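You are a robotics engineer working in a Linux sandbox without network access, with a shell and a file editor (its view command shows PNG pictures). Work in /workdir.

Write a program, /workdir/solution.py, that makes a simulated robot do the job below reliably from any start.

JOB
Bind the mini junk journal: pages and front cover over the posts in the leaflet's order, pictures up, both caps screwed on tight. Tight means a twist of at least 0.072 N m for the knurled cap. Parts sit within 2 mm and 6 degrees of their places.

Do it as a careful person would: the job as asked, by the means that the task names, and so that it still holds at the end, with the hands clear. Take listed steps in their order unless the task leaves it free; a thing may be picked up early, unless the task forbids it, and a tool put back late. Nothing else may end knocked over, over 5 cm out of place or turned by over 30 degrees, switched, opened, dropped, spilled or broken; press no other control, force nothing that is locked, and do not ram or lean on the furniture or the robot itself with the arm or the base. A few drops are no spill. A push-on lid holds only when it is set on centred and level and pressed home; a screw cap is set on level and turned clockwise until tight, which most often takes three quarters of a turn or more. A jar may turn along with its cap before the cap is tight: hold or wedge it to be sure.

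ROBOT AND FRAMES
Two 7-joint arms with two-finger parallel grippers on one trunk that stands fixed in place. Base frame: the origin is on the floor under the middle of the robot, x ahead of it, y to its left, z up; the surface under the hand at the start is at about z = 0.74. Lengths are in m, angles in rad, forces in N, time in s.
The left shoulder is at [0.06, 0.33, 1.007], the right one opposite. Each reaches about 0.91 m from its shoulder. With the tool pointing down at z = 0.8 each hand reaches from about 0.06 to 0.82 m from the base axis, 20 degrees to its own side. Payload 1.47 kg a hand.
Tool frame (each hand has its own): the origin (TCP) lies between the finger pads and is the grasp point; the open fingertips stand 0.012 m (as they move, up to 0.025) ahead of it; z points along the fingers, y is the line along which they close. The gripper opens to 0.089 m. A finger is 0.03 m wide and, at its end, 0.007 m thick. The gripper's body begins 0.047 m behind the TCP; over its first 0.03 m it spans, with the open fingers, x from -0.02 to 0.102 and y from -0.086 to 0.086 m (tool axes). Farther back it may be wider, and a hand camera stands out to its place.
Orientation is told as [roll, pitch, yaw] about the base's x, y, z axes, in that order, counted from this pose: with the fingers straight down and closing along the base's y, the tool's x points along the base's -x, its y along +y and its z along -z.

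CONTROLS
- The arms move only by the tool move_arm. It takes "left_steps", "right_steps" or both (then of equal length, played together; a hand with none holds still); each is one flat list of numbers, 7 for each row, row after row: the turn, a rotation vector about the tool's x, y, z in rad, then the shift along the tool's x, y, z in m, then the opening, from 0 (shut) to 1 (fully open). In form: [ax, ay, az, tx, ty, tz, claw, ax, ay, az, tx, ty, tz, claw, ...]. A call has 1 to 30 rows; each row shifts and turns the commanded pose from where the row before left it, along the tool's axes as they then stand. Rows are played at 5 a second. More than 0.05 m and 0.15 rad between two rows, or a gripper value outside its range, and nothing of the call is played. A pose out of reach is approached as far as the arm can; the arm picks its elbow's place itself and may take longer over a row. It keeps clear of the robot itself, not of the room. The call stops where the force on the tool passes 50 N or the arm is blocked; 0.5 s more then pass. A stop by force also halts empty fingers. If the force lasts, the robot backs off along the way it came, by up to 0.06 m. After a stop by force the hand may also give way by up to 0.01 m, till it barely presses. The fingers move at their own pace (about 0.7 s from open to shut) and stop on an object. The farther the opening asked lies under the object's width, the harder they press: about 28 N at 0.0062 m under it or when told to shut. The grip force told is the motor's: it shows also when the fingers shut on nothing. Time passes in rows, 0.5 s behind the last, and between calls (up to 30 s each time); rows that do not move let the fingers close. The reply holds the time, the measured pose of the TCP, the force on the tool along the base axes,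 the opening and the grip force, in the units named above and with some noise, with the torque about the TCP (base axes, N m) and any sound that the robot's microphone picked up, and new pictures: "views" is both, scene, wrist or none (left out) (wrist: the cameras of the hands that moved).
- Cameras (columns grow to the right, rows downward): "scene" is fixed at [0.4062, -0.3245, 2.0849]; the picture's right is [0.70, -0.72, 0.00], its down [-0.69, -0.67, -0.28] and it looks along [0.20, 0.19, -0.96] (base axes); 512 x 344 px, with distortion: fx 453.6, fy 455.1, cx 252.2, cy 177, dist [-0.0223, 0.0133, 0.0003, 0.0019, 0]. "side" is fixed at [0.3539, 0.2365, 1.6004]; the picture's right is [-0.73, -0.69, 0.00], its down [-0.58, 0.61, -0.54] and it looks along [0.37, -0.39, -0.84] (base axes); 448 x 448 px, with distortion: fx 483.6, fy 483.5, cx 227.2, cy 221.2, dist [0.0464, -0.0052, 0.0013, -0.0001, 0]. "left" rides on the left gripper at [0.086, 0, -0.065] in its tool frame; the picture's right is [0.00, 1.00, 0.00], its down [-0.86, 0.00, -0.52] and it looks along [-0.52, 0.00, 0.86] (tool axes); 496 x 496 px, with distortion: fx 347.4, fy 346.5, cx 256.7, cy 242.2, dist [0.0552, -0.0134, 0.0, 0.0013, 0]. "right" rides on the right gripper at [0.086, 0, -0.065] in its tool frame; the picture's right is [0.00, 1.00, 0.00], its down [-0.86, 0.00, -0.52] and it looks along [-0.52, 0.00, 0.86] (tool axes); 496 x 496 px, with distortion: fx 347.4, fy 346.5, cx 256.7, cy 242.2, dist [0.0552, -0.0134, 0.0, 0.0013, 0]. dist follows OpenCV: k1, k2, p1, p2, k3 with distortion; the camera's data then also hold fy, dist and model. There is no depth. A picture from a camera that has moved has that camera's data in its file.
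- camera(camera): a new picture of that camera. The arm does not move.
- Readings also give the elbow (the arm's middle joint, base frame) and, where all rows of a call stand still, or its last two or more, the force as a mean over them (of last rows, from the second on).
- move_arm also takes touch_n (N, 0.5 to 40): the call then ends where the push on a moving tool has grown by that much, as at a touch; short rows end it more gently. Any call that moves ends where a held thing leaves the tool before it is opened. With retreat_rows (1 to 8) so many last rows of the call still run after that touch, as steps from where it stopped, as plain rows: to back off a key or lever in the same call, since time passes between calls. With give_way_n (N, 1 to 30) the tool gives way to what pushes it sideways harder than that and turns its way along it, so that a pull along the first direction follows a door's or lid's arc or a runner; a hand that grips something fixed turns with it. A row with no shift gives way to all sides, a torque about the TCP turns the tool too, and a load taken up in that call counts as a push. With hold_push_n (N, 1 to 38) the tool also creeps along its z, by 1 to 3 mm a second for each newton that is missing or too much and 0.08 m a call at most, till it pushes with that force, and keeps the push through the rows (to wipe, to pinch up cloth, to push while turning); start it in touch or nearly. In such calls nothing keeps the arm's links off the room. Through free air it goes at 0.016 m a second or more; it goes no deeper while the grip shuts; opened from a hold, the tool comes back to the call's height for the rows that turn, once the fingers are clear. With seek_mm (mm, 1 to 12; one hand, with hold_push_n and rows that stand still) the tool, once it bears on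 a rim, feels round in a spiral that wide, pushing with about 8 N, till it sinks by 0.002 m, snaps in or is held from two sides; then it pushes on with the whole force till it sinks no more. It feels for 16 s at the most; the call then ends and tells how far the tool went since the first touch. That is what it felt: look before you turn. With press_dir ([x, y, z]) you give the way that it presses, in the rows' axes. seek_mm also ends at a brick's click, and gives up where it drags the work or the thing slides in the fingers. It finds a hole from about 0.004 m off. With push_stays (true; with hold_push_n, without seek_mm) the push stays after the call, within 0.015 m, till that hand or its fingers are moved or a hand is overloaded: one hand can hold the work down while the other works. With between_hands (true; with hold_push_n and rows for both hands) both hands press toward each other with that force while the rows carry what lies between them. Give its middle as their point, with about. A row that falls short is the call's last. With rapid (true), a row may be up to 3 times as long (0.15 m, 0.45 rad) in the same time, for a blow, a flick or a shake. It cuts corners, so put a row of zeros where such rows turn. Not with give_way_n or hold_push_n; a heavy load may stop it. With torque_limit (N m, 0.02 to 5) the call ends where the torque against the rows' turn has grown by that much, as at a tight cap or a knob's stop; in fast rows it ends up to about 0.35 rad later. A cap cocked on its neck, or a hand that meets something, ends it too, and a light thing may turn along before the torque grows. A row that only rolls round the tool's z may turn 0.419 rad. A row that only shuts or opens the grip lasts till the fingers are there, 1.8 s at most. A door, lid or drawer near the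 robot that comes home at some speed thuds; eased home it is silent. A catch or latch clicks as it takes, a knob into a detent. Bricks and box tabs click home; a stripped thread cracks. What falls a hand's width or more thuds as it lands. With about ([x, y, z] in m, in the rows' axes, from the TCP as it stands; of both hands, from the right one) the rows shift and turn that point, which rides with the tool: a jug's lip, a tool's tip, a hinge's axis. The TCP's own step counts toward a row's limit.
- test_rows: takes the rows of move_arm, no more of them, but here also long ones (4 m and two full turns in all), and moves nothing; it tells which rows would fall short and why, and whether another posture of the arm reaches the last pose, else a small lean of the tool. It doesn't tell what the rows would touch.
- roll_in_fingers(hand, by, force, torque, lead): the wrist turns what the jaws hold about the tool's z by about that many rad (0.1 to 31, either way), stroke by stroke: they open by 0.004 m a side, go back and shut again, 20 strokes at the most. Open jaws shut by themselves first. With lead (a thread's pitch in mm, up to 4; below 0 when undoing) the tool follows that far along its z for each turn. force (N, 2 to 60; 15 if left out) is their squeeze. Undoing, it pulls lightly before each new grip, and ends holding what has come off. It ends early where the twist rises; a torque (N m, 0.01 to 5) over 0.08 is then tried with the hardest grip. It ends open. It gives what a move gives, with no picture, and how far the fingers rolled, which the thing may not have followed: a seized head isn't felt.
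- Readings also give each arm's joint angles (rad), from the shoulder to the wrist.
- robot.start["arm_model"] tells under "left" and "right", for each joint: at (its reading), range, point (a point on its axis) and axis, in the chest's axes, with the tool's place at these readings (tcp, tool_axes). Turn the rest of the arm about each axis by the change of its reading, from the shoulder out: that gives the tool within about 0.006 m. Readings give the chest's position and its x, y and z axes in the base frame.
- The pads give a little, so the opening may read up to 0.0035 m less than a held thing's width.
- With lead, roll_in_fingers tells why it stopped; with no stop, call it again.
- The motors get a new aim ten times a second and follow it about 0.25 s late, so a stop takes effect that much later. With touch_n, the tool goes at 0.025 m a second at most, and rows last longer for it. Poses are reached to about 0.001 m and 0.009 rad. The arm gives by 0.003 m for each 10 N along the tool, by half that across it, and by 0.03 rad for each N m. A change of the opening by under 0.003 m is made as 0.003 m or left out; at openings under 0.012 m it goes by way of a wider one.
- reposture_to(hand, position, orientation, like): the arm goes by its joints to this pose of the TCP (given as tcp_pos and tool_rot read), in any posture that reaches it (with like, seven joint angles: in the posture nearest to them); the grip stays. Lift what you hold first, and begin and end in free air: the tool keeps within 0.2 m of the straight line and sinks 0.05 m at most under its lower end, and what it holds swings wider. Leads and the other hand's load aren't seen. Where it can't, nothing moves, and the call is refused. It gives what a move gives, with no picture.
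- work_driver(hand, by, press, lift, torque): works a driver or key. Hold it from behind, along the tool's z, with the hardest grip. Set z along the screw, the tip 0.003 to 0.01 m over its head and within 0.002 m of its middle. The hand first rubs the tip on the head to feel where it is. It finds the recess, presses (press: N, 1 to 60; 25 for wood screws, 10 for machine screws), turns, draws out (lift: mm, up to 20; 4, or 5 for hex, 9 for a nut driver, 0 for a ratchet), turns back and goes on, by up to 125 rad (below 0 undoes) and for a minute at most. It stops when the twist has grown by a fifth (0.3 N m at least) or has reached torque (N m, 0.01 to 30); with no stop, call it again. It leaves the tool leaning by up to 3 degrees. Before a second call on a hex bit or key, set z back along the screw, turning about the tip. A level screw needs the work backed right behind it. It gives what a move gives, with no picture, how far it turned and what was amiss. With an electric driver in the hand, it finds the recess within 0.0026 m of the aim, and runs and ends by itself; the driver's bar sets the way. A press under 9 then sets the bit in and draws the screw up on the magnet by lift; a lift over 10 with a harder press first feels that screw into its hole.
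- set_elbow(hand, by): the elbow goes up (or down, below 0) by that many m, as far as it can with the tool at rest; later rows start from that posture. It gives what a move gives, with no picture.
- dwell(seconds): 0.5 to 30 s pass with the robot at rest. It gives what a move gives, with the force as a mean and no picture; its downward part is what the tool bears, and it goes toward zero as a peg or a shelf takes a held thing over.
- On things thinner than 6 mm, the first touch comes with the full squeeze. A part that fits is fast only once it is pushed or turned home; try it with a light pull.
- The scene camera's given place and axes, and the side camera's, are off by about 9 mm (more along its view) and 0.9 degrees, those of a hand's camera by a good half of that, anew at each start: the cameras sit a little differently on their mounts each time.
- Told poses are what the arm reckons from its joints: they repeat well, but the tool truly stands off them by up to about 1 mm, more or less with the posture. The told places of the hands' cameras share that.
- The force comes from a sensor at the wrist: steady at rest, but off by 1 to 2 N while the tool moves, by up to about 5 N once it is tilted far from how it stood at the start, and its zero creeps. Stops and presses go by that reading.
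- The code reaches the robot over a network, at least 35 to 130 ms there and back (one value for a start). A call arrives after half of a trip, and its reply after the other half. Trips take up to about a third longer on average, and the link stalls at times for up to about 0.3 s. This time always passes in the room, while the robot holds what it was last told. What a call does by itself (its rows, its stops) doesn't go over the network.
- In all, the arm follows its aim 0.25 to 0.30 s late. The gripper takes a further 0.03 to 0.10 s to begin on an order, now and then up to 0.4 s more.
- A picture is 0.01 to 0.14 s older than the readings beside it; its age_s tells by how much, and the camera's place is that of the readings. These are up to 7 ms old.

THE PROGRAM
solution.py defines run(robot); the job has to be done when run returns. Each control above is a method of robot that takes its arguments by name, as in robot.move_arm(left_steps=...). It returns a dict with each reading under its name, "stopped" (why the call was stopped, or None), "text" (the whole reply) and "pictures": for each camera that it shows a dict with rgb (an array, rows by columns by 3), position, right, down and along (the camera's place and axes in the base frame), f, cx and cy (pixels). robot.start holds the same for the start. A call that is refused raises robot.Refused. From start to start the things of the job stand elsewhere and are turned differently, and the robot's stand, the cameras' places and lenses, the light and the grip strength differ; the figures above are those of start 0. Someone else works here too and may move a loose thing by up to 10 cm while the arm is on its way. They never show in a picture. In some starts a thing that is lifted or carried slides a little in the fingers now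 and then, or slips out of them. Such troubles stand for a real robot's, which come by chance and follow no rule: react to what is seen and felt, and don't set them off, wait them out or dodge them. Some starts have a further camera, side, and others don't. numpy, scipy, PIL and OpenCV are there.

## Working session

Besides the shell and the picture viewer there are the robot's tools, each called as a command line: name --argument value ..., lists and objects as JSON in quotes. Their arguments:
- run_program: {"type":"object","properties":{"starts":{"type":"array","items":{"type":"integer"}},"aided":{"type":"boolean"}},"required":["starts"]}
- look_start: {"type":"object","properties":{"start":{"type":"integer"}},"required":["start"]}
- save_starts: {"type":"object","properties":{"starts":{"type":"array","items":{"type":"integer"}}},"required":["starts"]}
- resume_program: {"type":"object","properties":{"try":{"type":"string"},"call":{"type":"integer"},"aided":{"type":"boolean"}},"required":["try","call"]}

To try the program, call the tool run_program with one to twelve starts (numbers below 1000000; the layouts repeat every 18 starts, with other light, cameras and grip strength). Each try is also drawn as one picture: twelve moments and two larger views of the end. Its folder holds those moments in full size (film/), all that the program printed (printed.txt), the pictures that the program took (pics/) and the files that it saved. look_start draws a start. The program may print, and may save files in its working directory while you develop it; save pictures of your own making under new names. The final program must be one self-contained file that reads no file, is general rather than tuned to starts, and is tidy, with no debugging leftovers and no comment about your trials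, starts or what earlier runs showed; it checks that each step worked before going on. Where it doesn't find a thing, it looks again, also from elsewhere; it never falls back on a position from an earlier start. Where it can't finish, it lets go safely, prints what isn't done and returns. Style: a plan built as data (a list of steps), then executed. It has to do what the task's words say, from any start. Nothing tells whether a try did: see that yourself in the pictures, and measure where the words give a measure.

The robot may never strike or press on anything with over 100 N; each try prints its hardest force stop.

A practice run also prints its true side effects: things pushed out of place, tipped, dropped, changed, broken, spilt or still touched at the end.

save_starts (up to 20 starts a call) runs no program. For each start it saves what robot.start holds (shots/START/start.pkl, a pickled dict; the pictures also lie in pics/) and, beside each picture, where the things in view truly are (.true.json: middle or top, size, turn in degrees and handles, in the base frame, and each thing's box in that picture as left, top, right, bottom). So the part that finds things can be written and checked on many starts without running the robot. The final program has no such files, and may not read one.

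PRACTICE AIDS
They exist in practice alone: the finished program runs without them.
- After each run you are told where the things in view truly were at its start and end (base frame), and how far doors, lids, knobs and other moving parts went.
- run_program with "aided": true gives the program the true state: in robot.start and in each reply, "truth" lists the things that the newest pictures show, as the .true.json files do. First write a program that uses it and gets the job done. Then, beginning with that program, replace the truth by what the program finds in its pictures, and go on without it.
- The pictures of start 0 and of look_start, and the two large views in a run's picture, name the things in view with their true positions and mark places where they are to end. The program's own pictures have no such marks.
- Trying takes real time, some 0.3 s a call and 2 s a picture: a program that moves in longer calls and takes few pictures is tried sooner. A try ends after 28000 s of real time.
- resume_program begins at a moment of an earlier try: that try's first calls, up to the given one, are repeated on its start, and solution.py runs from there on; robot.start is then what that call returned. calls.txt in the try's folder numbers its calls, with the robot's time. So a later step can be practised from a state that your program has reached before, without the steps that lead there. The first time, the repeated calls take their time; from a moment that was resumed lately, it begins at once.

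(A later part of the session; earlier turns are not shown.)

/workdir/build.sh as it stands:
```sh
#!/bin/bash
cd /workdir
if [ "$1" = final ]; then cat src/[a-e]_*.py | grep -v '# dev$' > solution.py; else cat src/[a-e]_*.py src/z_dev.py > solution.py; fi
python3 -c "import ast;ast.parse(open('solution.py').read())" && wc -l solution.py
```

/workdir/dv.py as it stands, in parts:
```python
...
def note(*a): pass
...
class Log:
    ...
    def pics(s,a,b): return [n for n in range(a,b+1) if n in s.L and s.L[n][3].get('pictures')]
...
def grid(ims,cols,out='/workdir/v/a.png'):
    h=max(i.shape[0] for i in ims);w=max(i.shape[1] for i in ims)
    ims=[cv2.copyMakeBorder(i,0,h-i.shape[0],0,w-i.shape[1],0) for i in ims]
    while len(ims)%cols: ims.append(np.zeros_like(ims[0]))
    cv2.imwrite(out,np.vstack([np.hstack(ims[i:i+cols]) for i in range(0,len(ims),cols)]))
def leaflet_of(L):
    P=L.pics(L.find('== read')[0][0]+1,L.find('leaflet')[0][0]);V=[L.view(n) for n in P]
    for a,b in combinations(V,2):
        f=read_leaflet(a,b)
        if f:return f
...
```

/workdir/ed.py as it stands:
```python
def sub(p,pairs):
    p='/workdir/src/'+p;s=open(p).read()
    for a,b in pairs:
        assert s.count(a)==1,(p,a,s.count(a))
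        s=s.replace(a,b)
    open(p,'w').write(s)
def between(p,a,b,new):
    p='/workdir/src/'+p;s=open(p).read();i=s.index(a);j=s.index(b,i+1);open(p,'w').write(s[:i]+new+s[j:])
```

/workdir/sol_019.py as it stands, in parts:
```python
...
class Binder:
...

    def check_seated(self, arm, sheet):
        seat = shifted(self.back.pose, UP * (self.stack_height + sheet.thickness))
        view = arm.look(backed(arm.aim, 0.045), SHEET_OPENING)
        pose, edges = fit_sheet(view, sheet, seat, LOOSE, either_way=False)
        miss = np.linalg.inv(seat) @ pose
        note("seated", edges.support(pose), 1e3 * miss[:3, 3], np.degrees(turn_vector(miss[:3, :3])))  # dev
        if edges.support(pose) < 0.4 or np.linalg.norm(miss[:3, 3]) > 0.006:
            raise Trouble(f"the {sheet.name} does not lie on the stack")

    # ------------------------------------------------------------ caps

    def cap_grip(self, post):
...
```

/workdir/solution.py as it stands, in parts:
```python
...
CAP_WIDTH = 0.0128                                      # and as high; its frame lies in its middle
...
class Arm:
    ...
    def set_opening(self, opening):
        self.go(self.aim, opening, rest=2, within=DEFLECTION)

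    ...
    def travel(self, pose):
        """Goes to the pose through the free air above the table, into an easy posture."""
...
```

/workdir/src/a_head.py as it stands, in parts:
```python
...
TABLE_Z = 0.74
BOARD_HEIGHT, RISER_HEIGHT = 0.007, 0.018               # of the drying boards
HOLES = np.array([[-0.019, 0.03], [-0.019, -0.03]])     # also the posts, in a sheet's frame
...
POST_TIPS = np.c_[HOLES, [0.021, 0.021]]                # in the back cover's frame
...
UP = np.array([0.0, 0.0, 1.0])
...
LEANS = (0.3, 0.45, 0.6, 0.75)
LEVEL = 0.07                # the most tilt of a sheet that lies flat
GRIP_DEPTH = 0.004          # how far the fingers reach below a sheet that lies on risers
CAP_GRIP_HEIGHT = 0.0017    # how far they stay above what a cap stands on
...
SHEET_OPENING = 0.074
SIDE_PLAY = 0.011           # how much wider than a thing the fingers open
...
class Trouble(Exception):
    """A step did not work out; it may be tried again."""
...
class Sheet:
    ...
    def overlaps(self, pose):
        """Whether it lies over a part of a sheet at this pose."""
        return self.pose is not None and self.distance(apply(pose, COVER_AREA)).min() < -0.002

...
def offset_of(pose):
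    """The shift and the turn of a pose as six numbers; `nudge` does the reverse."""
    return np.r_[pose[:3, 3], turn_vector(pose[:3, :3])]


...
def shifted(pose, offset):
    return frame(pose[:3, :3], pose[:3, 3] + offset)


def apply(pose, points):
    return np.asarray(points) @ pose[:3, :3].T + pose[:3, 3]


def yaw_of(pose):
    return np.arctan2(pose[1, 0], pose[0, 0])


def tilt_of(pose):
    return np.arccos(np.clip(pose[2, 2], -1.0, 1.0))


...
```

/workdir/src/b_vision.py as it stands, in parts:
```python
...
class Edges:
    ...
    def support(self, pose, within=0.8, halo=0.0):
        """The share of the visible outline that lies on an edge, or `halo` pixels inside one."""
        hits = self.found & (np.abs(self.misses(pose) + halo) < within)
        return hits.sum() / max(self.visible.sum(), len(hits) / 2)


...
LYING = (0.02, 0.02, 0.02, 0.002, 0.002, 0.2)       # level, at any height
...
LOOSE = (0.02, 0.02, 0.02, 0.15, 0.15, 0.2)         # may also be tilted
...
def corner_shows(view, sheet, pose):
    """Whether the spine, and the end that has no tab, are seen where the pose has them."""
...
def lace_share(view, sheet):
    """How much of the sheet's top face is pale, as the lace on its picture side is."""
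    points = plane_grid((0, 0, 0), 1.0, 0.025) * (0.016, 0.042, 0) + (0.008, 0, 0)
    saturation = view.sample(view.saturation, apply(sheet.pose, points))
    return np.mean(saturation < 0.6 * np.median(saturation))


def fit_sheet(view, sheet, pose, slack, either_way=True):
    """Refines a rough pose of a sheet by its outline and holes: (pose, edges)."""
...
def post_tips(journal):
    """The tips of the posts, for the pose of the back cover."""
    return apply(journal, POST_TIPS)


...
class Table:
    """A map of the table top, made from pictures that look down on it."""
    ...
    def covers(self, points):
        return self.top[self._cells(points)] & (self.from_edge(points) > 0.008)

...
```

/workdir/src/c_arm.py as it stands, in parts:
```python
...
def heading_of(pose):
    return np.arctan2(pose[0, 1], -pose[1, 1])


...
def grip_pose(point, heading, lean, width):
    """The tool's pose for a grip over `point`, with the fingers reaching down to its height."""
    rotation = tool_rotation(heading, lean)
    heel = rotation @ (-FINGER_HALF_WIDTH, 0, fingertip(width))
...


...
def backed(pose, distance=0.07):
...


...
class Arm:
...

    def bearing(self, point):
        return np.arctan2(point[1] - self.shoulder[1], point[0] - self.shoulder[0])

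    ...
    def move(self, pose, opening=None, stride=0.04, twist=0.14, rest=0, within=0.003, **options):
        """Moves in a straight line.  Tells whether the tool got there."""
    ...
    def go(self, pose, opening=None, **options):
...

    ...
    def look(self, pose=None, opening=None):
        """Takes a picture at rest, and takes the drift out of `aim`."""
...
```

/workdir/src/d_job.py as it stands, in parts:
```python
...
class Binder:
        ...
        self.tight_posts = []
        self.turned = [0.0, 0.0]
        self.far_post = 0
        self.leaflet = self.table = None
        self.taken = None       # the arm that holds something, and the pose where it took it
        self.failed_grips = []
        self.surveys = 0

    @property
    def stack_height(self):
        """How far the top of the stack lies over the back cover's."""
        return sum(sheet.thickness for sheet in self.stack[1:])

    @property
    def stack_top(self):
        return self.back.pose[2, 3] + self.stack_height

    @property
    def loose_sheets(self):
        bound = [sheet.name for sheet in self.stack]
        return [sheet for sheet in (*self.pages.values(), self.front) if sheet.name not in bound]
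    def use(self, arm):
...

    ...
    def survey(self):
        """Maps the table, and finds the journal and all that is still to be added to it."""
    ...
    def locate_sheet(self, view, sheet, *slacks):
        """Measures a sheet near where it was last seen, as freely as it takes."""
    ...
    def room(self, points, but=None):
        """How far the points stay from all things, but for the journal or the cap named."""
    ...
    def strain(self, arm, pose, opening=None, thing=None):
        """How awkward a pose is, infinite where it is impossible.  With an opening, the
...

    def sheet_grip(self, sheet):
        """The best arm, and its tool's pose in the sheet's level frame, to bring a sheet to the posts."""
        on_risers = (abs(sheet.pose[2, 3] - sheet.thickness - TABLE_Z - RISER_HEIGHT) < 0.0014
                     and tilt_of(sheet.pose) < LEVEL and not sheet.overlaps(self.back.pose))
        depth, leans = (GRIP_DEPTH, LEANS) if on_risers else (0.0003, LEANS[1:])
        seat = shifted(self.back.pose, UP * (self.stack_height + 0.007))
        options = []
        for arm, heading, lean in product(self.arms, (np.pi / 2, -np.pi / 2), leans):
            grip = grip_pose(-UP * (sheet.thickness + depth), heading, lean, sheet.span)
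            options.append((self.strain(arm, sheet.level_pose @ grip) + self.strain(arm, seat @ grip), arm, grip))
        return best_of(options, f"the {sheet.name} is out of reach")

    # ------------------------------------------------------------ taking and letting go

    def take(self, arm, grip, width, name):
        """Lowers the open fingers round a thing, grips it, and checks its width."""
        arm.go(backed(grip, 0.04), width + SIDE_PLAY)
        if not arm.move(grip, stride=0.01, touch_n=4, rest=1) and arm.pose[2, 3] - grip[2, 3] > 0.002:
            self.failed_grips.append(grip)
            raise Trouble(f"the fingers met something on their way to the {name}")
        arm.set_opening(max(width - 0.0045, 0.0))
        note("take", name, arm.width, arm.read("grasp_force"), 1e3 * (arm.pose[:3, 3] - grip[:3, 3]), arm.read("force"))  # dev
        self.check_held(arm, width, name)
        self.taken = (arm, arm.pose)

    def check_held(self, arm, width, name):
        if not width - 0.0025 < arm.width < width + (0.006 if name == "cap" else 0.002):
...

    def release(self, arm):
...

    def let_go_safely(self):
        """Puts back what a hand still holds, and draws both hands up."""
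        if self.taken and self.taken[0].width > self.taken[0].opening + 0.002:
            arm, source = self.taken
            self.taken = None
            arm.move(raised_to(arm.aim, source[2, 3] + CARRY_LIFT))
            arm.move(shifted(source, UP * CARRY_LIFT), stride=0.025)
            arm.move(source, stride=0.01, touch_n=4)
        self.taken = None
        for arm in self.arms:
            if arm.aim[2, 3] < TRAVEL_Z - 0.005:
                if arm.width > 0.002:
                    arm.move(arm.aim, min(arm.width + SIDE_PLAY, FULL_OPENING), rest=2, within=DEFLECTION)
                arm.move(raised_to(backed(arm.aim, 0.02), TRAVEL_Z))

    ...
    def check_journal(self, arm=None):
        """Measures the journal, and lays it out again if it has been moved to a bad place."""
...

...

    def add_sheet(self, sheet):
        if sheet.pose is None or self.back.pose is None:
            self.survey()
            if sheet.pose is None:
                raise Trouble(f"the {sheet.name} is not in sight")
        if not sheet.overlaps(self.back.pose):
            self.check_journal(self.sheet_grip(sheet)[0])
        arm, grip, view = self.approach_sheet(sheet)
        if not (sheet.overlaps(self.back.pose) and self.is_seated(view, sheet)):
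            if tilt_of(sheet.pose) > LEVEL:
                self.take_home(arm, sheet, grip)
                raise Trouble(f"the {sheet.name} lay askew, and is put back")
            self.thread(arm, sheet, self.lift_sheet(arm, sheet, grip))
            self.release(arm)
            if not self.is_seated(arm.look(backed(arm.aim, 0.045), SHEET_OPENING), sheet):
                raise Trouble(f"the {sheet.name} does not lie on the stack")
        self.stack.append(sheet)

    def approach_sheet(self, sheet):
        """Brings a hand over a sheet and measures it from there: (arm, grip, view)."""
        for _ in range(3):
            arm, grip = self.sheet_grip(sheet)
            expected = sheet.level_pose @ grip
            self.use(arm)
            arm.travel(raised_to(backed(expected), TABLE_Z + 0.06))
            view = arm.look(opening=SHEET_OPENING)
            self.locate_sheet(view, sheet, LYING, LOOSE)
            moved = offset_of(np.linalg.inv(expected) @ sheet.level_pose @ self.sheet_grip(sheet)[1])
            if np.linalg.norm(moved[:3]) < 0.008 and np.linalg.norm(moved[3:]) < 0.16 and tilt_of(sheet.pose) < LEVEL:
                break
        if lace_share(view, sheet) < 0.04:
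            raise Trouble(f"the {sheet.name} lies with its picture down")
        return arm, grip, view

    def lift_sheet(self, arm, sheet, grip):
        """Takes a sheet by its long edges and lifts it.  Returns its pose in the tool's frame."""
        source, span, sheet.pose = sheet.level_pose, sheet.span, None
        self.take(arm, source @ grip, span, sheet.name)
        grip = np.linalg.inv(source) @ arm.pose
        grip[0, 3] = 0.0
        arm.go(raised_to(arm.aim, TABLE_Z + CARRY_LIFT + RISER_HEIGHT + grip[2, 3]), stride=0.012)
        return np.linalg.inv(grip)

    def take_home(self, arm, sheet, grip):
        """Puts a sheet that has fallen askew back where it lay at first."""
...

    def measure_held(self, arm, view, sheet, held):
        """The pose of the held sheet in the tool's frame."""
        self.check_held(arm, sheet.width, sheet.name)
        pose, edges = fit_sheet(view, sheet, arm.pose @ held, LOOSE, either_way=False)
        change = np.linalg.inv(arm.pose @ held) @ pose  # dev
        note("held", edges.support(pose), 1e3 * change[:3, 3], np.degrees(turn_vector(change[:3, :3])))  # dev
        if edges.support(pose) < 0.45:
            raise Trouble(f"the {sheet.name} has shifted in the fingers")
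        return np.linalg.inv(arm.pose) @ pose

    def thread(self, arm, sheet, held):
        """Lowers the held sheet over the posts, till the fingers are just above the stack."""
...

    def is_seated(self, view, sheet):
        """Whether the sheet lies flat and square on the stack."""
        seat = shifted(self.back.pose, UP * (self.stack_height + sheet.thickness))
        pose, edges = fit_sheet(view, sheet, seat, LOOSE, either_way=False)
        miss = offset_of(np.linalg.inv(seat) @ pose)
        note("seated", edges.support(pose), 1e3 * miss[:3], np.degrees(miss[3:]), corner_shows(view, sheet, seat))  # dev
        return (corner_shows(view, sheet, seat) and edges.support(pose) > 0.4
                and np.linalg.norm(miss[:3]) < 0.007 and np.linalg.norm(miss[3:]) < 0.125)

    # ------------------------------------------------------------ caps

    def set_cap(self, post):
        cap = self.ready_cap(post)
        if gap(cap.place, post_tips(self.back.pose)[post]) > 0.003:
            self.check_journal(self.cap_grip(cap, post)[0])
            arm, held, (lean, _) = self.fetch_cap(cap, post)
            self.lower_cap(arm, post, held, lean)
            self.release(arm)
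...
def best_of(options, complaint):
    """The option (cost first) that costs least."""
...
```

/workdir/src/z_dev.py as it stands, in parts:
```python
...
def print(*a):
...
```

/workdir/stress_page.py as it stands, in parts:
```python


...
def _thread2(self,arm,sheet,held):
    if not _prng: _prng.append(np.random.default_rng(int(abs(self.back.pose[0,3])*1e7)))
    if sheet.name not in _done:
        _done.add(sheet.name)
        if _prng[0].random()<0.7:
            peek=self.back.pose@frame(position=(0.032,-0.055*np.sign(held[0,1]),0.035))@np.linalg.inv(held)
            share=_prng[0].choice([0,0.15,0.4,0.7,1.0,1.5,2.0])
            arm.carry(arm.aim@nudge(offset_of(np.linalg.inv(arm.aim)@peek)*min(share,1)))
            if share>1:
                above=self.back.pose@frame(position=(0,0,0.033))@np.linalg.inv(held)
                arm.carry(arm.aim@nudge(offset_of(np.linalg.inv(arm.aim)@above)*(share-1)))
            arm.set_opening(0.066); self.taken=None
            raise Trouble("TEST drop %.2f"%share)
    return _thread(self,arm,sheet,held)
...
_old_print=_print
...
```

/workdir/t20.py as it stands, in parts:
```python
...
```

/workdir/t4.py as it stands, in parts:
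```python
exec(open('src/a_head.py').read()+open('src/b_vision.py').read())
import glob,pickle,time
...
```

```bash
cd /workdir; python3 - <<'E'
from ed import *
between('d_job.py','    def sheet_grip','    # ------------------------------------------------------------ taking','''    def sheet_grip(self, sheet):
        """The best arm, and its tool's pose in the sheet's level frame, to bring a sheet to the posts."""
        on_journal = sheet.overlaps(self.back.pose)
        on_risers = (abs(sheet.pose[2, 3] - sheet.thickness - TABLE_Z - RISER_HEIGHT) < 0.0014
                     and tilt_of(sheet.pose) < LEVEL and not on_journal)
        if on_risers:
            depth, leans, shifts = min(GRIP_DEPTH, POST_TIPS[0, 2] - self.stack_height - 0.007), LEANS, (0.0,)
        else:
            depth, leans, shifts = -0.0003 if on_journal else 0.0003, LEANS[:3], np.linspace(-0.036, 0.036, 5)
        seat = shifted(self.back.pose, UP * (self.stack_height + 0.007))
        options = []
        for arm, heading, lean, shift in product(self.arms, (np.pi / 2, -np.pi / 2), leans, shifts):
            point = np.array([0, shift, shift * sheet.pose[2, 1] - sheet.thickness - depth])
            grip = grip_pose(point, heading, lean, sheet.span)
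            beside = apply(sheet.level_pose, [point + (side * (sheet.span / 2 + 0.014), along, 0)
                                              for side in (-1, 1) for along in (-0.012, 0.012)])
            cost = self.strain(arm, sheet.level_pose @ grip) + self.strain(arm, seat @ grip) + 25 * abs(shift)
            options.append((cost + (0 if on_risers else 0.6 * np.sum(self.table.room(beside) < 0)), arm, grip))
        return best_of(options, f"the {sheet.name} is out of reach")

''')
between('d_job.py','    def add_sheet','    def approach_sheet','''    def add_sheet(self, sheet):
        if sheet.pose is None or self.back.pose is None:
            self.survey()
            if sheet.pose is None:
                raise Trouble(f"the {sheet.name} is not in sight")
        if not sheet.overlaps(self.back.pose):
            self.check_journal(self.sheet_grip(sheet)[0])
        arm, grip, view = self.approach_sheet(sheet)
        holes = apply(sheet.pose, np.c_[HOLES, [0, 0]])
        if max(map(gap, holes, post_tips(self.back.pose))) < 0.0025:
            self.press_down(arm, sheet, heading_of(sheet.level_pose @ grip))
        elif tilt_of(sheet.pose) > LEVEL or abs(grip[1, 3]) > 0.015:
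            self.take_home(arm, sheet, grip)
            raise Trouble(f"the {sheet.name} had fallen, and is put back")
        else:
            self.thread(arm, sheet, self.lift_sheet(arm, sheet, grip))
            self.release(arm)
        self.check_seated(arm, sheet)
        self.stack.append(sheet)

''')
sub('d_job.py',[('''            self.locate_sheet(view, sheet, LYING, LOOSE)
            moved = offset_of(np.linalg.inv(expected) @ sheet.level_pose @ self.sheet_grip(sheet)[1])
            if np.linalg.norm(moved[:3]) < 0.008 and np.linalg.norm(moved[3:]) < 0.16 and tilt_of(sheet.pose) < LEVEL:
                break
        if lace_share(view, sheet) < 0.04:
            raise Trouble(f"the {sheet.name} lies with its picture down")
        return arm, grip, view
''','''            self.locate_sheet(view, sheet, LYING, LOOSE)
            if lace_share(view, sheet) < 0.04:
                raise Trouble(f"the {sheet.name} lies with its picture down")
            best_arm, grip = self.sheet_grip(sheet)
            moved = offset_of(np.linalg.inv(expected) @ sheet.level_pose @ grip)
            if best_arm is arm and np.linalg.norm(moved[:3]) < 0.012 and np.linalg.norm(moved[3:]) < 0.2:
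                return arm, grip
        raise Trouble(f"the {sheet.name} does not keep its place")
'''),
('measures it from there: (arm, grip, view)','measures it from there: (arm, grip)'),
('arm, grip, view = self.approach_sheet(sheet)','arm, grip = self.approach_sheet(sheet)'),
('''    def measure_held(self, arm, view, sheet''','''    def press_down(self, arm, sheet, heading):
        """Presses between the posts on a sheet that hangs on them."""
        sheet.pose = None
        press = grip_pose(apply(self.back.pose, (HOLES[0, 0], 0, self.stack_height + sheet.thickness)), heading, 0.3, 0)
        arm.go(shifted(press, UP * 0.03), 0.0, rest=2)
        arm.move(press, stride=0.005, touch_n=6)
        arm.go(shifted(press, UP * 0.03))
        arm.go(self.back.pose @ grip_pose(UP * (self.stack_height + 0.03), heading - yaw_of(self.back.pose), 0.3, 0))

    def measure_held(self, arm, view, sheet'''),
('''            self.failed_grips.append(grip)
            raise Trouble(f"the fingers met something on their way to the {name}")
''','''            raise Trouble(f"the fingers met something on their way to the {name}")
'''),
('''        arm.go(backed(grip, 0.04), width + SIDE_PLAY)
''','''        self.failed_grips.append(grip)
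        arm.go(backed(grip, 0.04), width + SIDE_PLAY)
'''),
('''        self.check_held(arm, width, name)
        self.taken = (arm, arm.pose)
''','''        self.check_held(arm, width, name)
        self.failed_grips.pop()
        self.taken = (arm, arm.pose)
'''),
('''        if self.taken and self.taken[0].width > self.taken[0].opening + 0.002:''','''        if self.taken and self.taken[0].is_gripping:'''),
('''                if arm.width > 0.002:
''','''                if arm.is_gripping:
'''),
])
between('d_job.py','    def is_seated','    # ------------------------------------------------------------ caps','''    def check_seated(self, arm, sheet):
        seat = shifted(self.back.pose, UP * (self.stack_height + sheet.thickness))
        view = arm.look(backed(arm.aim, 0.045), SHEET_OPENING)
        pose, edges = fit_sheet(view, sheet, seat, LOOSE, either_way=False)
        shift, spin = np.split(offset_of(np.linalg.inv(seat) @ pose), 2)
        note("seated", edges.support(pose), 1e3 * shift, np.degrees(spin), corner_shows(view, sheet, seat))  # dev
        if not (corner_shows(view, sheet, seat) and edges.support(pose) > 0.4
                and np.linalg.norm(shift) < 0.007 and np.linalg.norm(spin) < 0.125):
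            raise Trouble(f"the {sheet.name} does not lie on the stack")

''')
sub('c_arm.py',[('''    def bearing(self, point):''','''    @property
    def is_gripping(self):
        return self.width > self.opening + 0.001

    def bearing(self, point):''')])
sub('a_head.py',[('GRIP_DEPTH = 0.004 ','GRIP_DEPTH = 0.007 ')])
E
grep -h " take " runs/026_*/notes.txt | grep -v cap | awk '{print $4,$5,$6,$7}' | sort | awk 'NR%9==0'; python3 - <<'E'
from dv import *
for l in LEANS: print(l,grip_pose(-UP*0.009,np.pi/2,l,0.0544)[:3,3]*1e3,grip_pose(-UP*0.0023,np.pi/2,l,0.0544)[:3,3]*1e3)
E
```

```text
blue page 0.0545 17.5
front cover 0.0560 19.2
green page 0.0544 16.9
journal 0.0047 26.3 [-0.362
journal 0.0127 15.1 [0.185
journal 0.0129 17.1 [0.867
pink page 0.0544 18.9
purple page 0.0544 17.8
yellow page 0.0544 15.8
0.3 [ 0.   -0.22 16.33] [ 0.   -0.22 23.03]
0.45 [ 0.   -1.18 17.22] [ 0.   -1.18 23.92]
0.6 [-0.   -3.63 17.52] [-0.   -3.63 24.22]
0.75 [-0.   -6.62 17.23] [-0.   -6.62 23.93]
```

```bash
cd /workdir; python3 - <<'E'
from ed import *
between('d_job.py','    def approach_sheet','    def lift_sheet','''    def approach_sheet(self, sheet):
        """Brings a hand over a sheet and measures it from there: (arm, grip)."""
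        for _ in range(3):
            arm, grip = self.sheet_grip(sheet)
            expected = sheet.pose
            self.use(arm)
            arm.travel(backed(sheet.level_pose @ grip))
            view = arm.look(opening=SHEET_OPENING)
            self.locate_sheet(view, sheet, LYING, LOOSE)
            moved = offset_of(np.linalg.inv(expected) @ sheet.pose)
            if np.all(np.abs(moved) < (0.008, 0.008, 0.0014, LEVEL, LEVEL, 0.15)):
                break
        if lace_share(view, sheet) < 0.04:
            raise Trouble(f"the {sheet.name} lies with its picture down")
        return arm, grip

''')
between('d_job.py','    def press_down','    def measure_held(','''    def press_down(self, arm, sheet, heading):
        """Presses between the posts on a sheet that hangs on them."""
        sheet.pose = None
        height = self.stack_height + sheet.thickness
        press, clear = (grip_pose(apply(self.back.pose, point), heading, LEANS[0], 0.0)
                        for point in ((HOLES[0, 0], 0, height), (0, 0, height + 0.03)))
        arm.go(clear, 0.0, rest=2)
        arm.go(shifted(press, UP * 0.025))
        arm.move(press, stride=0.005, touch_n=6)
        arm.go(clear)

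''')
sub('d_job.py',[('arm.set_opening(max(width - 0.0045, 0.0))','arm.set_opening(width - 0.0045 if width > 2 * CAP_WIDTH else 0.0)')])
E
./build.sh; sed -i 's/if _prng\[0\].random()<0.7:/if _prng[0].random()<0.45:/; s/\*1e7)))/*1e8)))/' stress_page.py; cat stress_page.py >> solution.py
cat >> solution.py <<'E'
_seen=set()
def _print(*a):
    s=str(a[0])
    if s.startswith(("Not done","The journal","Traceback")) or "Error" in s: _old_print(s[:60] if "Error" not in s else s)
E
```

```text
1729 solution.py
```

run_program --starts '[100,101,102,104,105,107,108,109]' --aided true

```text
start 100: the program ran to its end; ended at 436 s after 253 calls; force stops 0; side effects: none; picture: runs/035_start100/film.png
truly, at the start (base frame, m): back cover middle [0.751, -0.153, 0.752], turned -88.0 degrees; blue journal page middle [0.655, -0.427, 0.759], turned -107.0 degrees; yellow journal page middle [0.591, 0.034, 0.759], turned -118.0 degrees; green journal page middle [0.627, -0.518, 0.759], turned -107.0 degrees; pink journal page middle [0.681, 0.201, 0.759], turned -118.0 degrees; purple journal page middle [0.683, -0.336, 0.759], turned -107.0 degrees; front cover middle [0.639, 0.116, 0.759], turned -118.0 degrees; knurled cap middle [0.742, -0.083, 0.747], turned 159.0 degrees; knurled cap middle [0.782, -0.297, 0.747], turned -50.0 degrees; drying board middle [0.659, -0.428, 0.749], turned -107.0 degrees; drying board middle [0.639, 0.116, 0.749], turned -118.0 degrees; leaflet middle [0.979, -0.167, 0.873], turned -105.0 degrees
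truly, at the end (base frame, m): back cover middle [0.656, -0.1, 0.752], turned -90.0 degrees; blue journal page middle [0.653, -0.1, 0.744], turned -90.0 degrees; yellow journal page middle [0.652, -0.1, 0.746], turned -91.0 degrees; green journal page middle [0.652, -0.1, 0.748], turned -90.0 degrees; pink journal page middle [0.652, -0.1, 0.75], turned -90.0 degrees; purple journal page middle [0.653, -0.1, 0.752], turned -90.0 degrees; front cover middle [0.656, -0.1, 0.754], turned -90.0 degrees; knurled cap middle [0.742, -0.083, 0.747], turned 159.0 degrees; knurled cap middle [0.782, -0.297, 0.747], turned -50.0 degrees; drying board middle [0.639, 0.116, 0.749], turned -118.0 degrees; leaflet middle [0.979, -0.167, 0.873], turned -105.0 degrees; drying board middle [0.659, -0.428, 0.749], turned -107.0 degrees
The journal is bound.

start 101: the program ran to its end; ended at 592 s after 330 calls; force stops 0; side effects: none; picture: runs/035_start101/film.png
truly, at the start (base frame, m): back cover middle [0.723, -0.074, 0.752], turned -132.0 degrees; blue journal page middle [0.649, -0.286, 0.759], turned -72.0 degrees; yellow journal page middle [0.661, 0.077, 0.759], turned -87.0 degrees; green journal page middle [0.678, -0.376, 0.759], turned -72.0 degrees; pink journal page middle [0.652, 0.267, 0.759], turned -87.0 degrees; purple journal page middle [0.621, -0.195, 0.759], turned -72.0 degrees; front cover middle [0.66, 0.172, 0.759], turned -87.0 degrees; knurled cap middle [0.765, 0.075, 0.747], turned 157.0 degrees; knurled cap middle [0.762, -0.224, 0.747], turned 157.0 degrees; drying board middle [0.66, 0.172, 0.749], turned -87.0 degrees; drying board middle [0.653, -0.284, 0.749], turned -72.0 degrees
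truly, at the end (base frame, m): back cover middle [0.656, -0.077, 0.752], turned -91.0 degrees; blue journal page middle [0.652, -0.077, 0.744], turned -90.0 degrees; yellow journal page middle [0.671, 0.036, 0.75], turned -94.0 degrees; green journal page middle [0.678, -0.376, 0.759], turned -72.0 degrees; pink journal page middle [0.662, 0.272, 0.759], turned -83.0 degrees; purple journal page middle [0.621, -0.195, 0.759], turned -72.0 degrees; front cover middle [0.678, 0.178, 0.759], turned -83.0 degrees; knurled cap middle [0.765, 0.075, 0.747], turned 157.0 degrees; knurled cap middle [0.762, -0.224, 0.747], turned 157.0 degrees; drying board middle [0.678, 0.178, 0.749], turned -83.0 degrees; drying board middle [0.653, -0.284, 0.749], turned -72.0 degrees; leaflet middle [0.988, -0.185, 0.873], turned -106.0 degrees
Not done: put the yellow page over the posts; put the green

start 102: the program ran to its end; ended at 294 s after 167 calls; force stops 0; side effects: none; picture: runs/035_start102/film.png
truly, at the start (base frame, m): back cover middle [0.653, -0.075, 0.752], turned 81.0 degrees; blue journal page middle [0.623, -0.368, 0.759], turned -66.0 degrees; yellow journal page middle [0.685, 0.042, 0.759], turned -64.0 degrees; green journal page middle [0.661, -0.455, 0.759], turned -66.0 degrees; pink journal page middle [0.6, 0.213, 0.759], turned -64.0 degrees; purple journal page middle [0.585, -0.281, 0.759], turned -66.0 degrees; front cover middle [0.646, 0.129, 0.759], turned -64.0 degrees; knurled cap middle [0.747, -0.074, 0.747], turned -123.0 degrees; knurled cap middle [0.758, -0.231, 0.747], turned -56.0 degrees; drying board middle [0.626, -0.366, 0.749], turned -66.0 degrees; drying board middle [0.646, 0.129, 0.749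], turned -64.0 degrees
truly, at the end (base frame, m): back cover middle [0.656, -0.076, 0.752], turned -89.0 degrees; blue journal page middle [0.652, -0.076, 0.744], turned -90.0 degrees; yellow journal page middle [0.654, -0.077, 0.756], turned -87.0 degrees; green journal page middle [0.661, -0.455, 0.759], turned -66.0 degrees; pink journal page middle [0.6, 0.213, 0.759], turned -64.0 degrees; purple journal page middle [0.585, -0.281, 0.759], turned -66.0 degrees; front cover middle [0.646, 0.129, 0.759], turned -64.0 degrees; knurled cap middle [0.747, -0.074, 0.747], turned -123.0 degrees; knurled cap middle [0.758, -0.231, 0.747], turned -56.0 degrees; drying board middle [0.646, 0.129, 0.749], turned -64.0 degrees; drying board middle [0.626, -0.366, 0.749], turned -66.0 degrees; leaflet middle [0.976, -0.016, 0.873], turned -107.0 degrees
Not done: put the yellow page over the posts; put the green

start 104: the program ran to its end; ended at 863 s after 471 calls; force stops 0; side effects: none; picture: runs/035_start104/film.png
truly, at the start (base frame, m): back cover middle [0.721, -0.06, 0.752], turned -97.0 degrees; blue journal page middle [0.617, -0.255, 0.759], turned -63.0 degrees; yellow journal page middle [0.551, 0.079, 0.759], turned -105.0 degrees; green journal page middle [0.66, -0.34, 0.759], turned -63.0 degrees; pink journal page middle [0.599, 0.263, 0.759], turned -105.0 degrees; purple journal page middle [0.575, -0.17, 0.759], turned -63.0 degrees; front cover middle [0.578, 0.17, 0.759], turned -105.0 degrees; knurled cap middle [0.761, 0.066, 0.747], turned -160.0 degrees; knurled cap middle [0.765, -0.254, 0.747], turned 9.0 degrees; drying board middle [0.578, 0.17, 0.749], turned -105.0 degrees; drying board middle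 [0.621, -0.253, 0.749], turned -63.0 degrees
truly, at the end (base frame, m): back cover middle [0.67, 0.055, 0.752], turned -91.0 degrees; blue journal page middle [0.666, 0.055, 0.744], turned -91.0 degrees; yellow journal page middle [0.666, 0.055, 0.746], turned -91.0 degrees; green journal page middle [0.666, 0.055, 0.748], turned -91.0 degrees; pink journal page middle [0.611, 0.224, 0.754], turned -107.0 degrees; purple journal page middle [0.569, -0.162, 0.759], turned -65.0 degrees; front cover middle [0.59, 0.181, 0.759], turned -104.0 degrees; knurled cap middle [0.761, 0.066, 0.747], turned -160.0 degrees; knurled cap middle [0.765, -0.254, 0.747], turned 9.0 degrees; drying board middle [0.586, 0.167, 0.749], turned -107.0 degrees; drying board middle [0.62, -0.254, 0.749], turned -63.0 degrees; leaflet middle [0.948, -0.049, 0.873], turned -97.0 degrees
Not done: put the pink page over the posts; put the purple p

start 105: the program ran to its end; ended at 975 s after 603 calls; force stops 0; side effects: none; picture: runs/035_start105/film.png
truly, at the start (base frame, m): back cover middle [0.705, -0.191, 0.752], turned -113.0 degrees; blue journal page middle [0.639, -0.393, 0.759], turned -72.0 degrees; yellow journal page middle [0.666, -0.048, 0.759], turned -88.0 degrees; green journal page middle [0.667, -0.483, 0.759], turned -72.0 degrees; pink journal page middle [0.659, 0.142, 0.759], turned -88.0 degrees; purple journal page middle [0.61, -0.302, 0.759], turned -72.0 degrees; front cover middle [0.666, 0.047, 0.759], turned -88.0 degrees; knurled cap middle [0.787, -0.02, 0.747], turned -158.0 degrees; knurled cap middle [0.817, -0.247, 0.747], turned -115.0 degrees; drying board middle [0.666, 0.047, 0.749], turned -88.0 degrees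; drying board middle [0.642, -0.392, 0.749], turned -72.0 degrees
truly, at the end (base frame, m): back cover middle [0.67, -0.148, 0.752], turned -100.0 degrees; blue journal page middle [0.667, -0.147, 0.744], turned -100.0 degrees; yellow journal page middle [0.666, -0.147, 0.746], turned -100.0 degrees; green journal page middle [0.666, -0.147, 0.748], turned -100.0 degrees; pink journal page middle [0.666, -0.147, 0.75], turned -100.0 degrees; purple journal page middle [0.667, -0.147, 0.752], turned -100.0 degrees; front cover middle [0.67, -0.148, 0.754], turned -100.0 degrees; knurled cap middle [0.787, -0.02, 0.747], turned -158.0 degrees; knurled cap middle [0.817, -0.247, 0.747], turned -115.0 degrees; drying board middle [0.668, 0.049, 0.749], turned -88.0 degrees; drying board middle [0.645, -0.392, 0.749], turned -73.0 degrees; leaflet middle [0.974, -0.307, 0.873], turned -98.0 degrees
The journal is bound.

start 107: the program ran to its end; ended at 1062 s after 557 calls; force stops 0; side effects: none; picture: runs/035_start107/film.png
truly, at the start (base frame, m): back cover middle [0.729, -0.228, 0.752], turned -83.0 degrees; blue journal page middle [0.727, -0.466, 0.759], turned -100.0 degrees; yellow journal page middle [0.66, -0.066, 0.759], turned -94.0 degrees; green journal page middle [0.711, -0.559, 0.759], turned -100.0 degrees; pink journal page middle [0.674, 0.124, 0.759], turned -94.0 degrees; purple journal page middle [0.743, -0.372, 0.759], turned -100.0 degrees; front cover middle [0.67, 0.029, 0.759], turned -94.0 degrees; knurled cap middle [0.859, -0.071, 0.747], turned -176.0 degrees; knurled cap middle [0.827, -0.39, 0.747], turned 156.0 degrees; drying board middle [0.67, 0.029, 0.749], turned -94.0 degrees
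truly, at the end (base frame, m): back cover middle [0.644, -0.184, 0.752], turned -93.0 degrees; blue journal page middle [0.64, -0.184, 0.744], turned -93.0 degrees; yellow journal page middle [0.64, -0.184, 0.746], turned -93.0 degrees; green journal page middle [0.64, -0.184, 0.748], turned -93.0 degrees; pink journal page middle [0.64, -0.184, 0.75], turned -93.0 degrees; purple journal page middle [0.64, -0.184, 0.752], turned -93.0 degrees; front cover middle [0.644, -0.184, 0.754], turned -93.0 degrees; knurled cap middle [0.859, -0.071, 0.747], turned -176.0 degrees; knurled cap middle [0.827, -0.39, 0.747], turned 156.0 degrees; drying board middle [0.691, 0.035, 0.749], turned -92.0 degrees; drying board middle [0.731, -0.466, 0.749], turned -100.0 degrees; leaflet middle [1.014, -0.107, 0.873], turned -98.0 degrees
The journal is bound.

start 108: the program ran to its end; ended at 508 s after 297 calls; force stops 0; side effects: none; picture: runs/035_start108/film.png
truly, at the start (base frame, m): back cover middle [0.683, -0.174, 0.752], turned -20.0 degrees; blue journal page middle [0.733, -0.403, 0.759], turned -97.0 degrees; yellow journal page middle [0.747, -0.015, 0.759], turned -62.0 degrees; green journal page middle [0.722, -0.498, 0.759], turned -97.0 degrees; pink journal page middle [0.658, 0.152, 0.759], turned -62.0 degrees; purple journal page middle [0.745, -0.309, 0.759], turned -97.0 degrees; front cover middle [0.706, 0.07, 0.759], turned -62.0 degrees; knurled cap middle [0.861, 0.005, 0.747], turned -170.0 degrees; knurled cap middle [0.754, -0.213, 0.747], turned -10.0 degrees; drying board middle [0.706, 0.07, 0.749], turned -62.0 degrees
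truly, at the end (base frame, m): back cover middle [0.647, -0.123, 0.752], turned -95.0 degrees; blue journal page middle [0.643, -0.122, 0.744], turned -95.0 degrees; yellow journal page middle [0.643, -0.123, 0.746], turned -96.0 degrees; green journal page middle [0.644, -0.123, 0.748], turned -95.0 degrees; pink journal page middle [0.644, -0.123, 0.75], turned -95.0 degrees; purple journal page middle [0.643, -0.123, 0.752], turned -96.0 degrees; front cover middle [0.647, -0.123, 0.754], turned -95.0 degrees; knurled cap middle [0.861, 0.005, 0.747], turned -170.0 degrees; knurled cap middle [0.754, -0.213, 0.747], turned -10.0 degrees; drying board middle [0.706, 0.07, 0.749], turned -62.0 degrees; drying board middle [0.737, -0.404, 0.749], turned -97.0 degrees; leaflet middle [1.055, -0.073, 0.873], turned -82.0 degrees
The journal is bound.

start 109: the program ran to its end; ended at 691 s after 371 calls; force stops 0; side effects: none; picture: runs/035_start109/film.png
truly, at the start (base frame, m): back cover middle [0.716, -0.111, 0.752], turned -108.0 degrees; blue journal page middle [0.679, -0.299, 0.759], turned -89.0 degrees; yellow journal page middle [0.651, -0.014, 0.759], turned -86.0 degrees; green journal page middle [0.68, -0.394, 0.759], turned -89.0 degrees; pink journal page middle [0.637, 0.175, 0.759], turned -86.0 degrees; purple journal page middle [0.678, -0.204, 0.759], turned -89.0 degrees; front cover middle [0.648, 0.081, 0.759], turned -86.0 degrees; knurled cap middle [0.73, 0.123, 0.747], turned -156.0 degrees; knurled cap middle [0.783, -0.175, 0.747], turned 176.0 degrees; drying board middle [0.648, 0.081, 0.749], turned -86.0 degrees; drying board middle [0.683, -0.298, 0.749], turned -89.0 degrees
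truly, at the end (base frame, m): back cover middle [0.664, -0.11, 0.752], turned -92.0 degrees; blue journal page middle [0.66, -0.11, 0.744], turned -92.0 degrees; yellow journal page middle [0.66, -0.11, 0.746], turned -92.0 degrees; green journal page middle [0.66, -0.11, 0.748], turned -92.0 degrees; pink journal page middle [0.66, -0.11, 0.75], turned -92.0 degrees; purple journal page middle [0.66, -0.11, 0.752], turned -92.0 degrees; front cover middle [0.664, -0.11, 0.754], turned -92.0 degrees; knurled cap middle [0.73, 0.123, 0.747], turned -156.0 degrees; knurled cap middle [0.783, -0.175, 0.747], turned 176.0 degrees; drying board middle [0.648, 0.081, 0.749], turned -86.0 degrees; drying board middle [0.683, -0.298, 0.749], turned -89.0 degrees; leaflet middle [0.974, -0.047, 0.873], turned -110.0 degrees
The journal is bound.
```

```bash
cd /workdir; for s in 100 101 102 104 105 107 108 109; do echo "== $s"; grep '!! ' runs/035_start$s/notes.txt | sed 's/put the \(.*\) over the posts: /\1: /; s/stopped in row.*left the tool.*/LEFT TOOL/; s/the fingers met something.*/MET/; s/the .* is not between the fingers/MISSED/' | cut -d' ' -f4- | cut -c1-70 | uniq -c | tr -s ' ' | tr '\n' ';'; echo; done; python3 t20.py 035 100 101 102 104 105 107 108 109
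```

```text
== 100
 1 green page: TEST drop 0.40; 1 green page: the green page had fallen, and is put back; 1 purple page: TEST drop 2.00; 1 The journal is bound.;
== 101
 1 yellow page: TEST drop 0.15; 8 yellow page: MET; 1 yellow page: MISSED; 2 yellow page: MET; 1 Not done: put the yellow page over the posts; put the green page over ;
== 102
 1 blue page: TEST drop 0.00; 1 yellow page: TEST drop 2.00; 11 yellow page: the right arm fell short of a pose; 1 Not done: put the yellow page over the posts; put the green page over ;
== 104
 1 yellow page: TEST drop 1.50; 1 yellow page: MET; 1 yellow page: the yellow page had fallen, and is put back; 1 green page: TEST drop 1.00; 1 green page: the green page is not in sight; 1 green page: MET; 1 green page: the green page had fallen, and is put back; 1 pink page: TEST drop 0.15; 1 pink page: the pink page is not in sight; 2 pink page: MET; 1 pink page: the pink page is not in sight; 2 pink page: MET; 1 pink page: the pink page is not in sight; 2 pink page: MET; 1 pink page: the pink page is not in sight; 1 pink page: MET; 1 Not done: put the pink page over the posts; put the purple page over t;
== 105
 1 yellow page: TEST drop 0.40; 2 yellow page: MET; 1 yellow page: the yellow page had fallen, and is put back; 1 purple page: TEST drop 0.70; 1 purple page: MISSED; 1 purple page: LEFT TOOL; 1 purple page: MET; 2 purple page: MISSED; 1 purple page: MET; 1 purple page: the purple page had fallen, and is put back; 1 purple page: the purple page does not go over the posts; 1 The journal is bound.;
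== 107
 1 yellow page: TEST drop 0.40; 1 yellow page: MET; 1 yellow page: MISSED; 5 yellow page: MET; 1 yellow page: the yellow page had fallen, and is put back; 1 green page: TEST drop 0.70; 1 pink page: TEST drop 0.40; 1 pink page: MISSED; 3 pink page: MET; 1 pink page: MISSED; 1 pink page: the pink page had fallen, and is put back; 1 purple page: TEST drop 0.00; 1 The journal is bound.;
== 108
 1 purple page: TEST drop 0.40; 1 purple page: LEFT TOOL; 1 purple page: MISSED; 1 purple page: the purple page had fallen, and is put back; 1 The journal is bound.;
== 109
 1 blue page: TEST drop 1.50; 2 blue page: MET; 1 blue page: the blue page had fallen, and is put back; 1 blue page: the blue page is not in sight; 1 green page: TEST drop 1.00; 1 green page: MISSED; 1 green page: the green page is not in sight; 1 green page: the green page had fallen, and is put back; 1 purple page: TEST drop 0.00; 1 purple page: the purple page is not in sight; 1 The journal is bound.;
```

View /workdir/v/a.png

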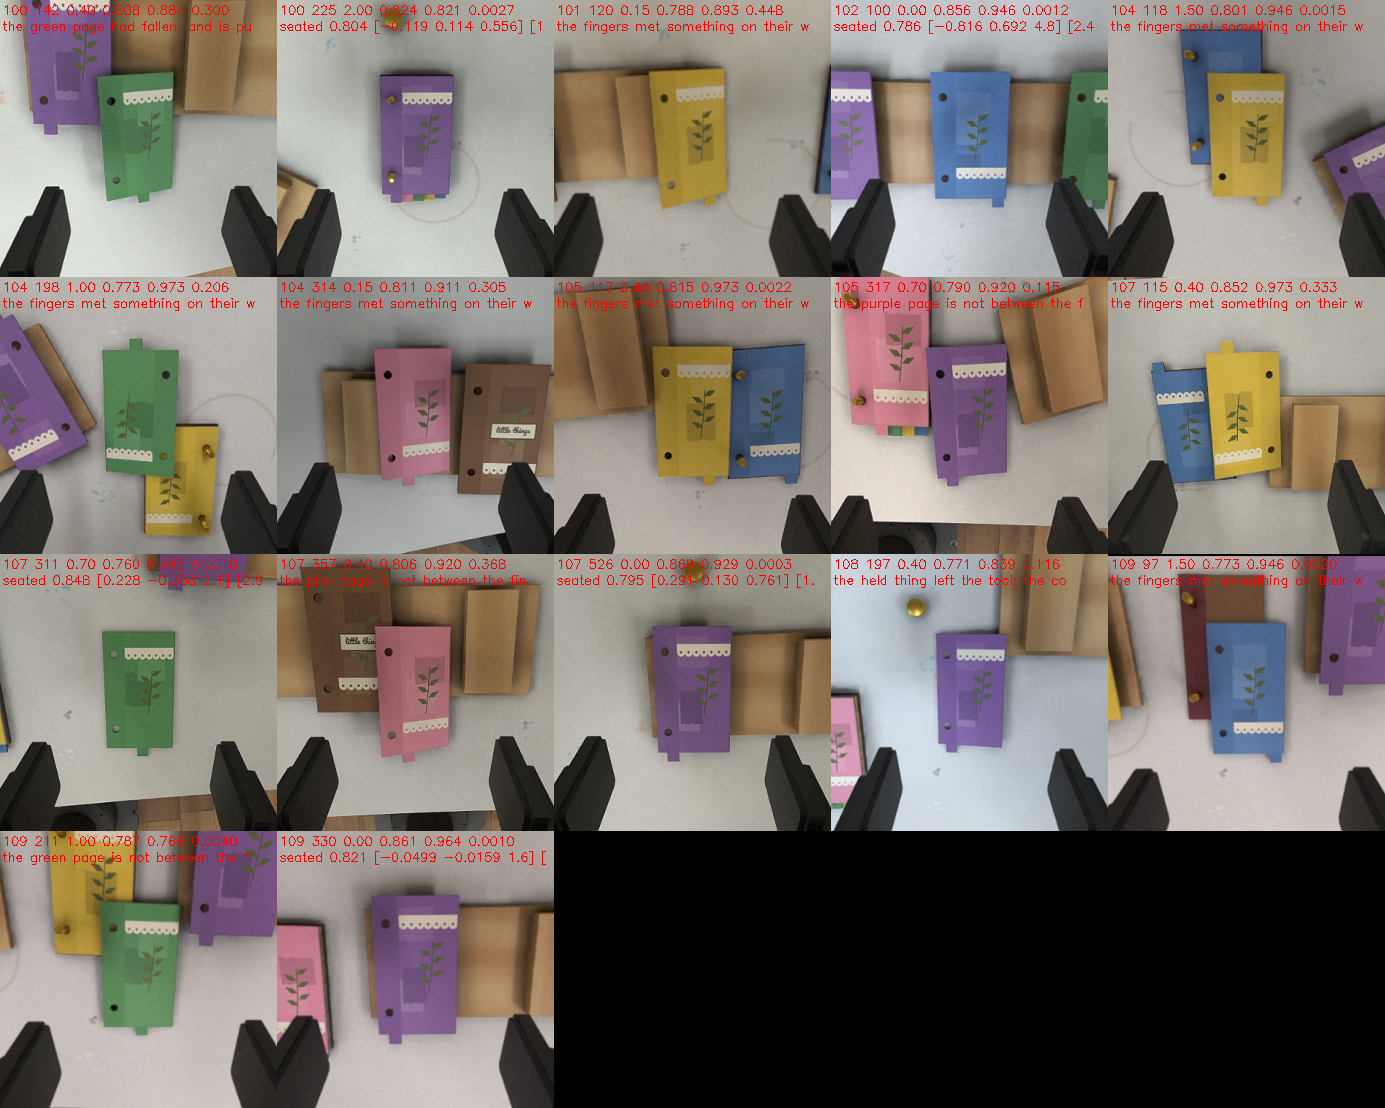

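```bash
cd /workdir; sed -n '/TEST drop 2.00/,$p' runs/035_start102/notes.txt | head -30 | cut -c1-200; echo; sed -n '/TEST drop 0.15/,$p' runs/035_start101/notes.txt | grep -v "survey [bgpf]\|caps\|==" | head -24 | cut -c1-150; echo; for s in 104 109; do grep -B8 "not in sight" runs/035_start$s/notes.txt | grep "None" | cut -c1-100; done
```

```text
127 242s !! put the yellow page over the posts: TEST drop 2.00
128 244s == put the yellow page over the posts
133 256s survey blue page 0.0000 None
133 256s survey green page 0.882 <0.6647 -0.4522 0.7600 -66.2>
133 256s survey pink page 0.843 <0.6034 0.2145 0.7600 -63.7>
133 256s survey purple page 0.861 <0.5876 -0.2774 0.7600 -66.3>
133 256s survey yellow page 0.794 <0.6553 -0.0740 0.7600 91.0>
133 256s survey front cover 0.867 <0.6457 0.1295 0.7610 -63.5>
133 256s caps [0.758 -0.230 0.746] [0.747 -0.0745 0.746]
134 263s reposture refused it found no way there; nothing moved
136 271s !! put the yellow page over the posts: the right arm fell short of a pose
136 271s == put the yellow page over the posts
136 271s reposture refused it found no way there; nothing moved
138 274s !! put the yellow page over the posts: the right arm fell short of a pose
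138 274s == put the yellow page over the posts
138 274s reposture refused it found no way there; nothing moved
140 276s !! put the yellow page over the posts: the right arm fell short of a pose
140 276s == put the yellow page over the posts
140 276s reposture refused it found no way there; nothing moved
142 278s !! put the yellow page over the posts: the right arm fell short of a pose
142 278s == put the yellow page over the posts
142 278s reposture refused it found no way there; nothing moved
144 280s !! put the yellow page over the posts: the right arm fell short of a pose
144 280s == put the yellow page over the posts
144 280s reposture refused it found no way there; nothing moved
146 282s !! put the yellow page over the posts: the right arm fell short of a pose
146 282s == put the yellow page over the posts
146 282s reposture refused it found no way there; nothing moved
148 285s !! put the yellow page over the posts: the right arm fell short of a pose
148 285s == put the yellow page over the posts

106 192s !! put the yellow page over the posts: TEST drop 0.15
112 201s survey yellow page 0.759 <0.6546 0.0508 0.7600 88.8>
116 211s locate blue page 0.867 0.804 0.0000 <0.6567 -0.0767 0.7450 -90.4>
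120 216s locate yellow page 0.788 0.589 0.0010 <0.6574 0.0468 0.7353 -87.3>
120 216s locate yellow page 0.788 0.893 0.448 <0.6569 0.0450 0.7531 -87.4>
124 220s locate yellow page 0.824 0.625 0.0014 <0.6573 0.0471 0.7381 -87.3>
124 220s locate yellow page 0.824 0.893 0.447 <0.6571 0.0449 0.7532 -87.4>
126 224s !! put the yellow page over the posts: the fingers met something on their way to the yellow page
132 235s survey yellow page 0.876 <0.6563 0.0424 0.7600 -86.5>
136 247s locate blue page 0.864 0.429 0.0000 <0.6568 -0.0772 0.7450 -89.5>
140 251s locate yellow page 0.806 0.634 0.0004 <0.6583 0.0438 0.7387 -86.7>
140 251s locate yellow page 0.806 0.857 0.398 <0.6580 0.0421 0.7520 -86.9>
144 256s locate yellow page 0.839 0.554 0.0003 <0.6603 0.0440 0.7399 -86.8>
144 256s locate yellow page 0.839 0.866 0.402 <0.6581 0.0419 0.7520 -86.9>
146 259s !! put the yellow page over the posts: the fingers met something on their way to the yellow page
152 270s survey yellow page 0.823 <0.6558 0.0443 0.7600 -92.8>
155 278s locate blue page 0.854 0.884 0.0000 <0.6553 -0.0761 0.7450 -90.5>
159 282s locate yellow page 0.820 0.589 0.0004 <0.6583 0.0447 0.7436 -87.8>
159 282s locate yellow page 0.820 0.866 0.376 <0.6584 0.0427 0.7518 -87.8>
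164 290s locate yellow page 0.832 0.571 0.0002 <0.6608 0.0436 0.7399 -87.8>
164 290s locate yellow page 0.832 0.839 0.397 <0.6601 0.0417 0.7519 -87.9>
166 294s !! put the yellow page over the posts: the fingers met something on their way to the yellow page
172 306s survey yellow page 0.773 <0.6575 0.0440 0.7600 -92.8>
175 315s locate blue page 0.860 0.866 0.0000 <0.6554 -0.0759 0.7450 -90.5>

189 344s survey green page 0.322 None
301 564s survey pink page 0.589 None
347 646s survey pink page 0.560 None
397 735s survey pink page 0.557 None
447 821s survey pink page 0.542 None
142 283s survey blue page 0.0000 None
142 283s survey green page 0.0000 None
142 283s survey purple page 0.119 None
223 428s survey green page 0.221 None
223 428s survey purple page 0.126 None
316 595s survey purple page 0.122 None
```

```bash
cd /workdir; grep -c "reposture refused" runs/*/notes.txt | grep -v ":0"; cat > t21.py <<'E'
from dv import *
ims=[]
for r,n in (('035_start109',142),('035_start109',316),('035_start104',189)):
    L=Log(r);V=[L.view(m) for m in L.pics(n-5,n)][-2:]
    T=Table(V,leaflet_of(L))
    ims+=[cv2.resize(v.rgb.astype(np.uint8)[...,::-1],(400,400)) for v in V]
    m=np.dstack([T.top*120,T.free*200,T.covers(T.grid)*255]).astype(np.uint8)[::-1,::-1]
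    ims.append(np.ascontiguousarray(m[:400,:400]))
grid(ims,3)
E
python3 t21.py
```

```text
runs/015_start2/notes.txt:2
runs/015_start3/notes.txt:1
runs/019_start15/notes.txt:1
runs/019_start21/notes.txt:1
runs/026_start103/notes.txt:1
runs/026_start105/notes.txt:1
runs/026_start111/notes.txt:1
runs/032_start103/notes.txt:1
runs/033_start103/notes.txt:1
runs/033_start111/notes.txt:1
runs/033_start201/notes.txt:1
runs/033_start255/notes.txt:1
runs/033_start257/notes.txt:1
runs/034_start102/notes.txt:1
runs/034_start105/notes.txt:1
runs/035_start102/notes.txt:11
runs/035_start105/notes.txt:1
```

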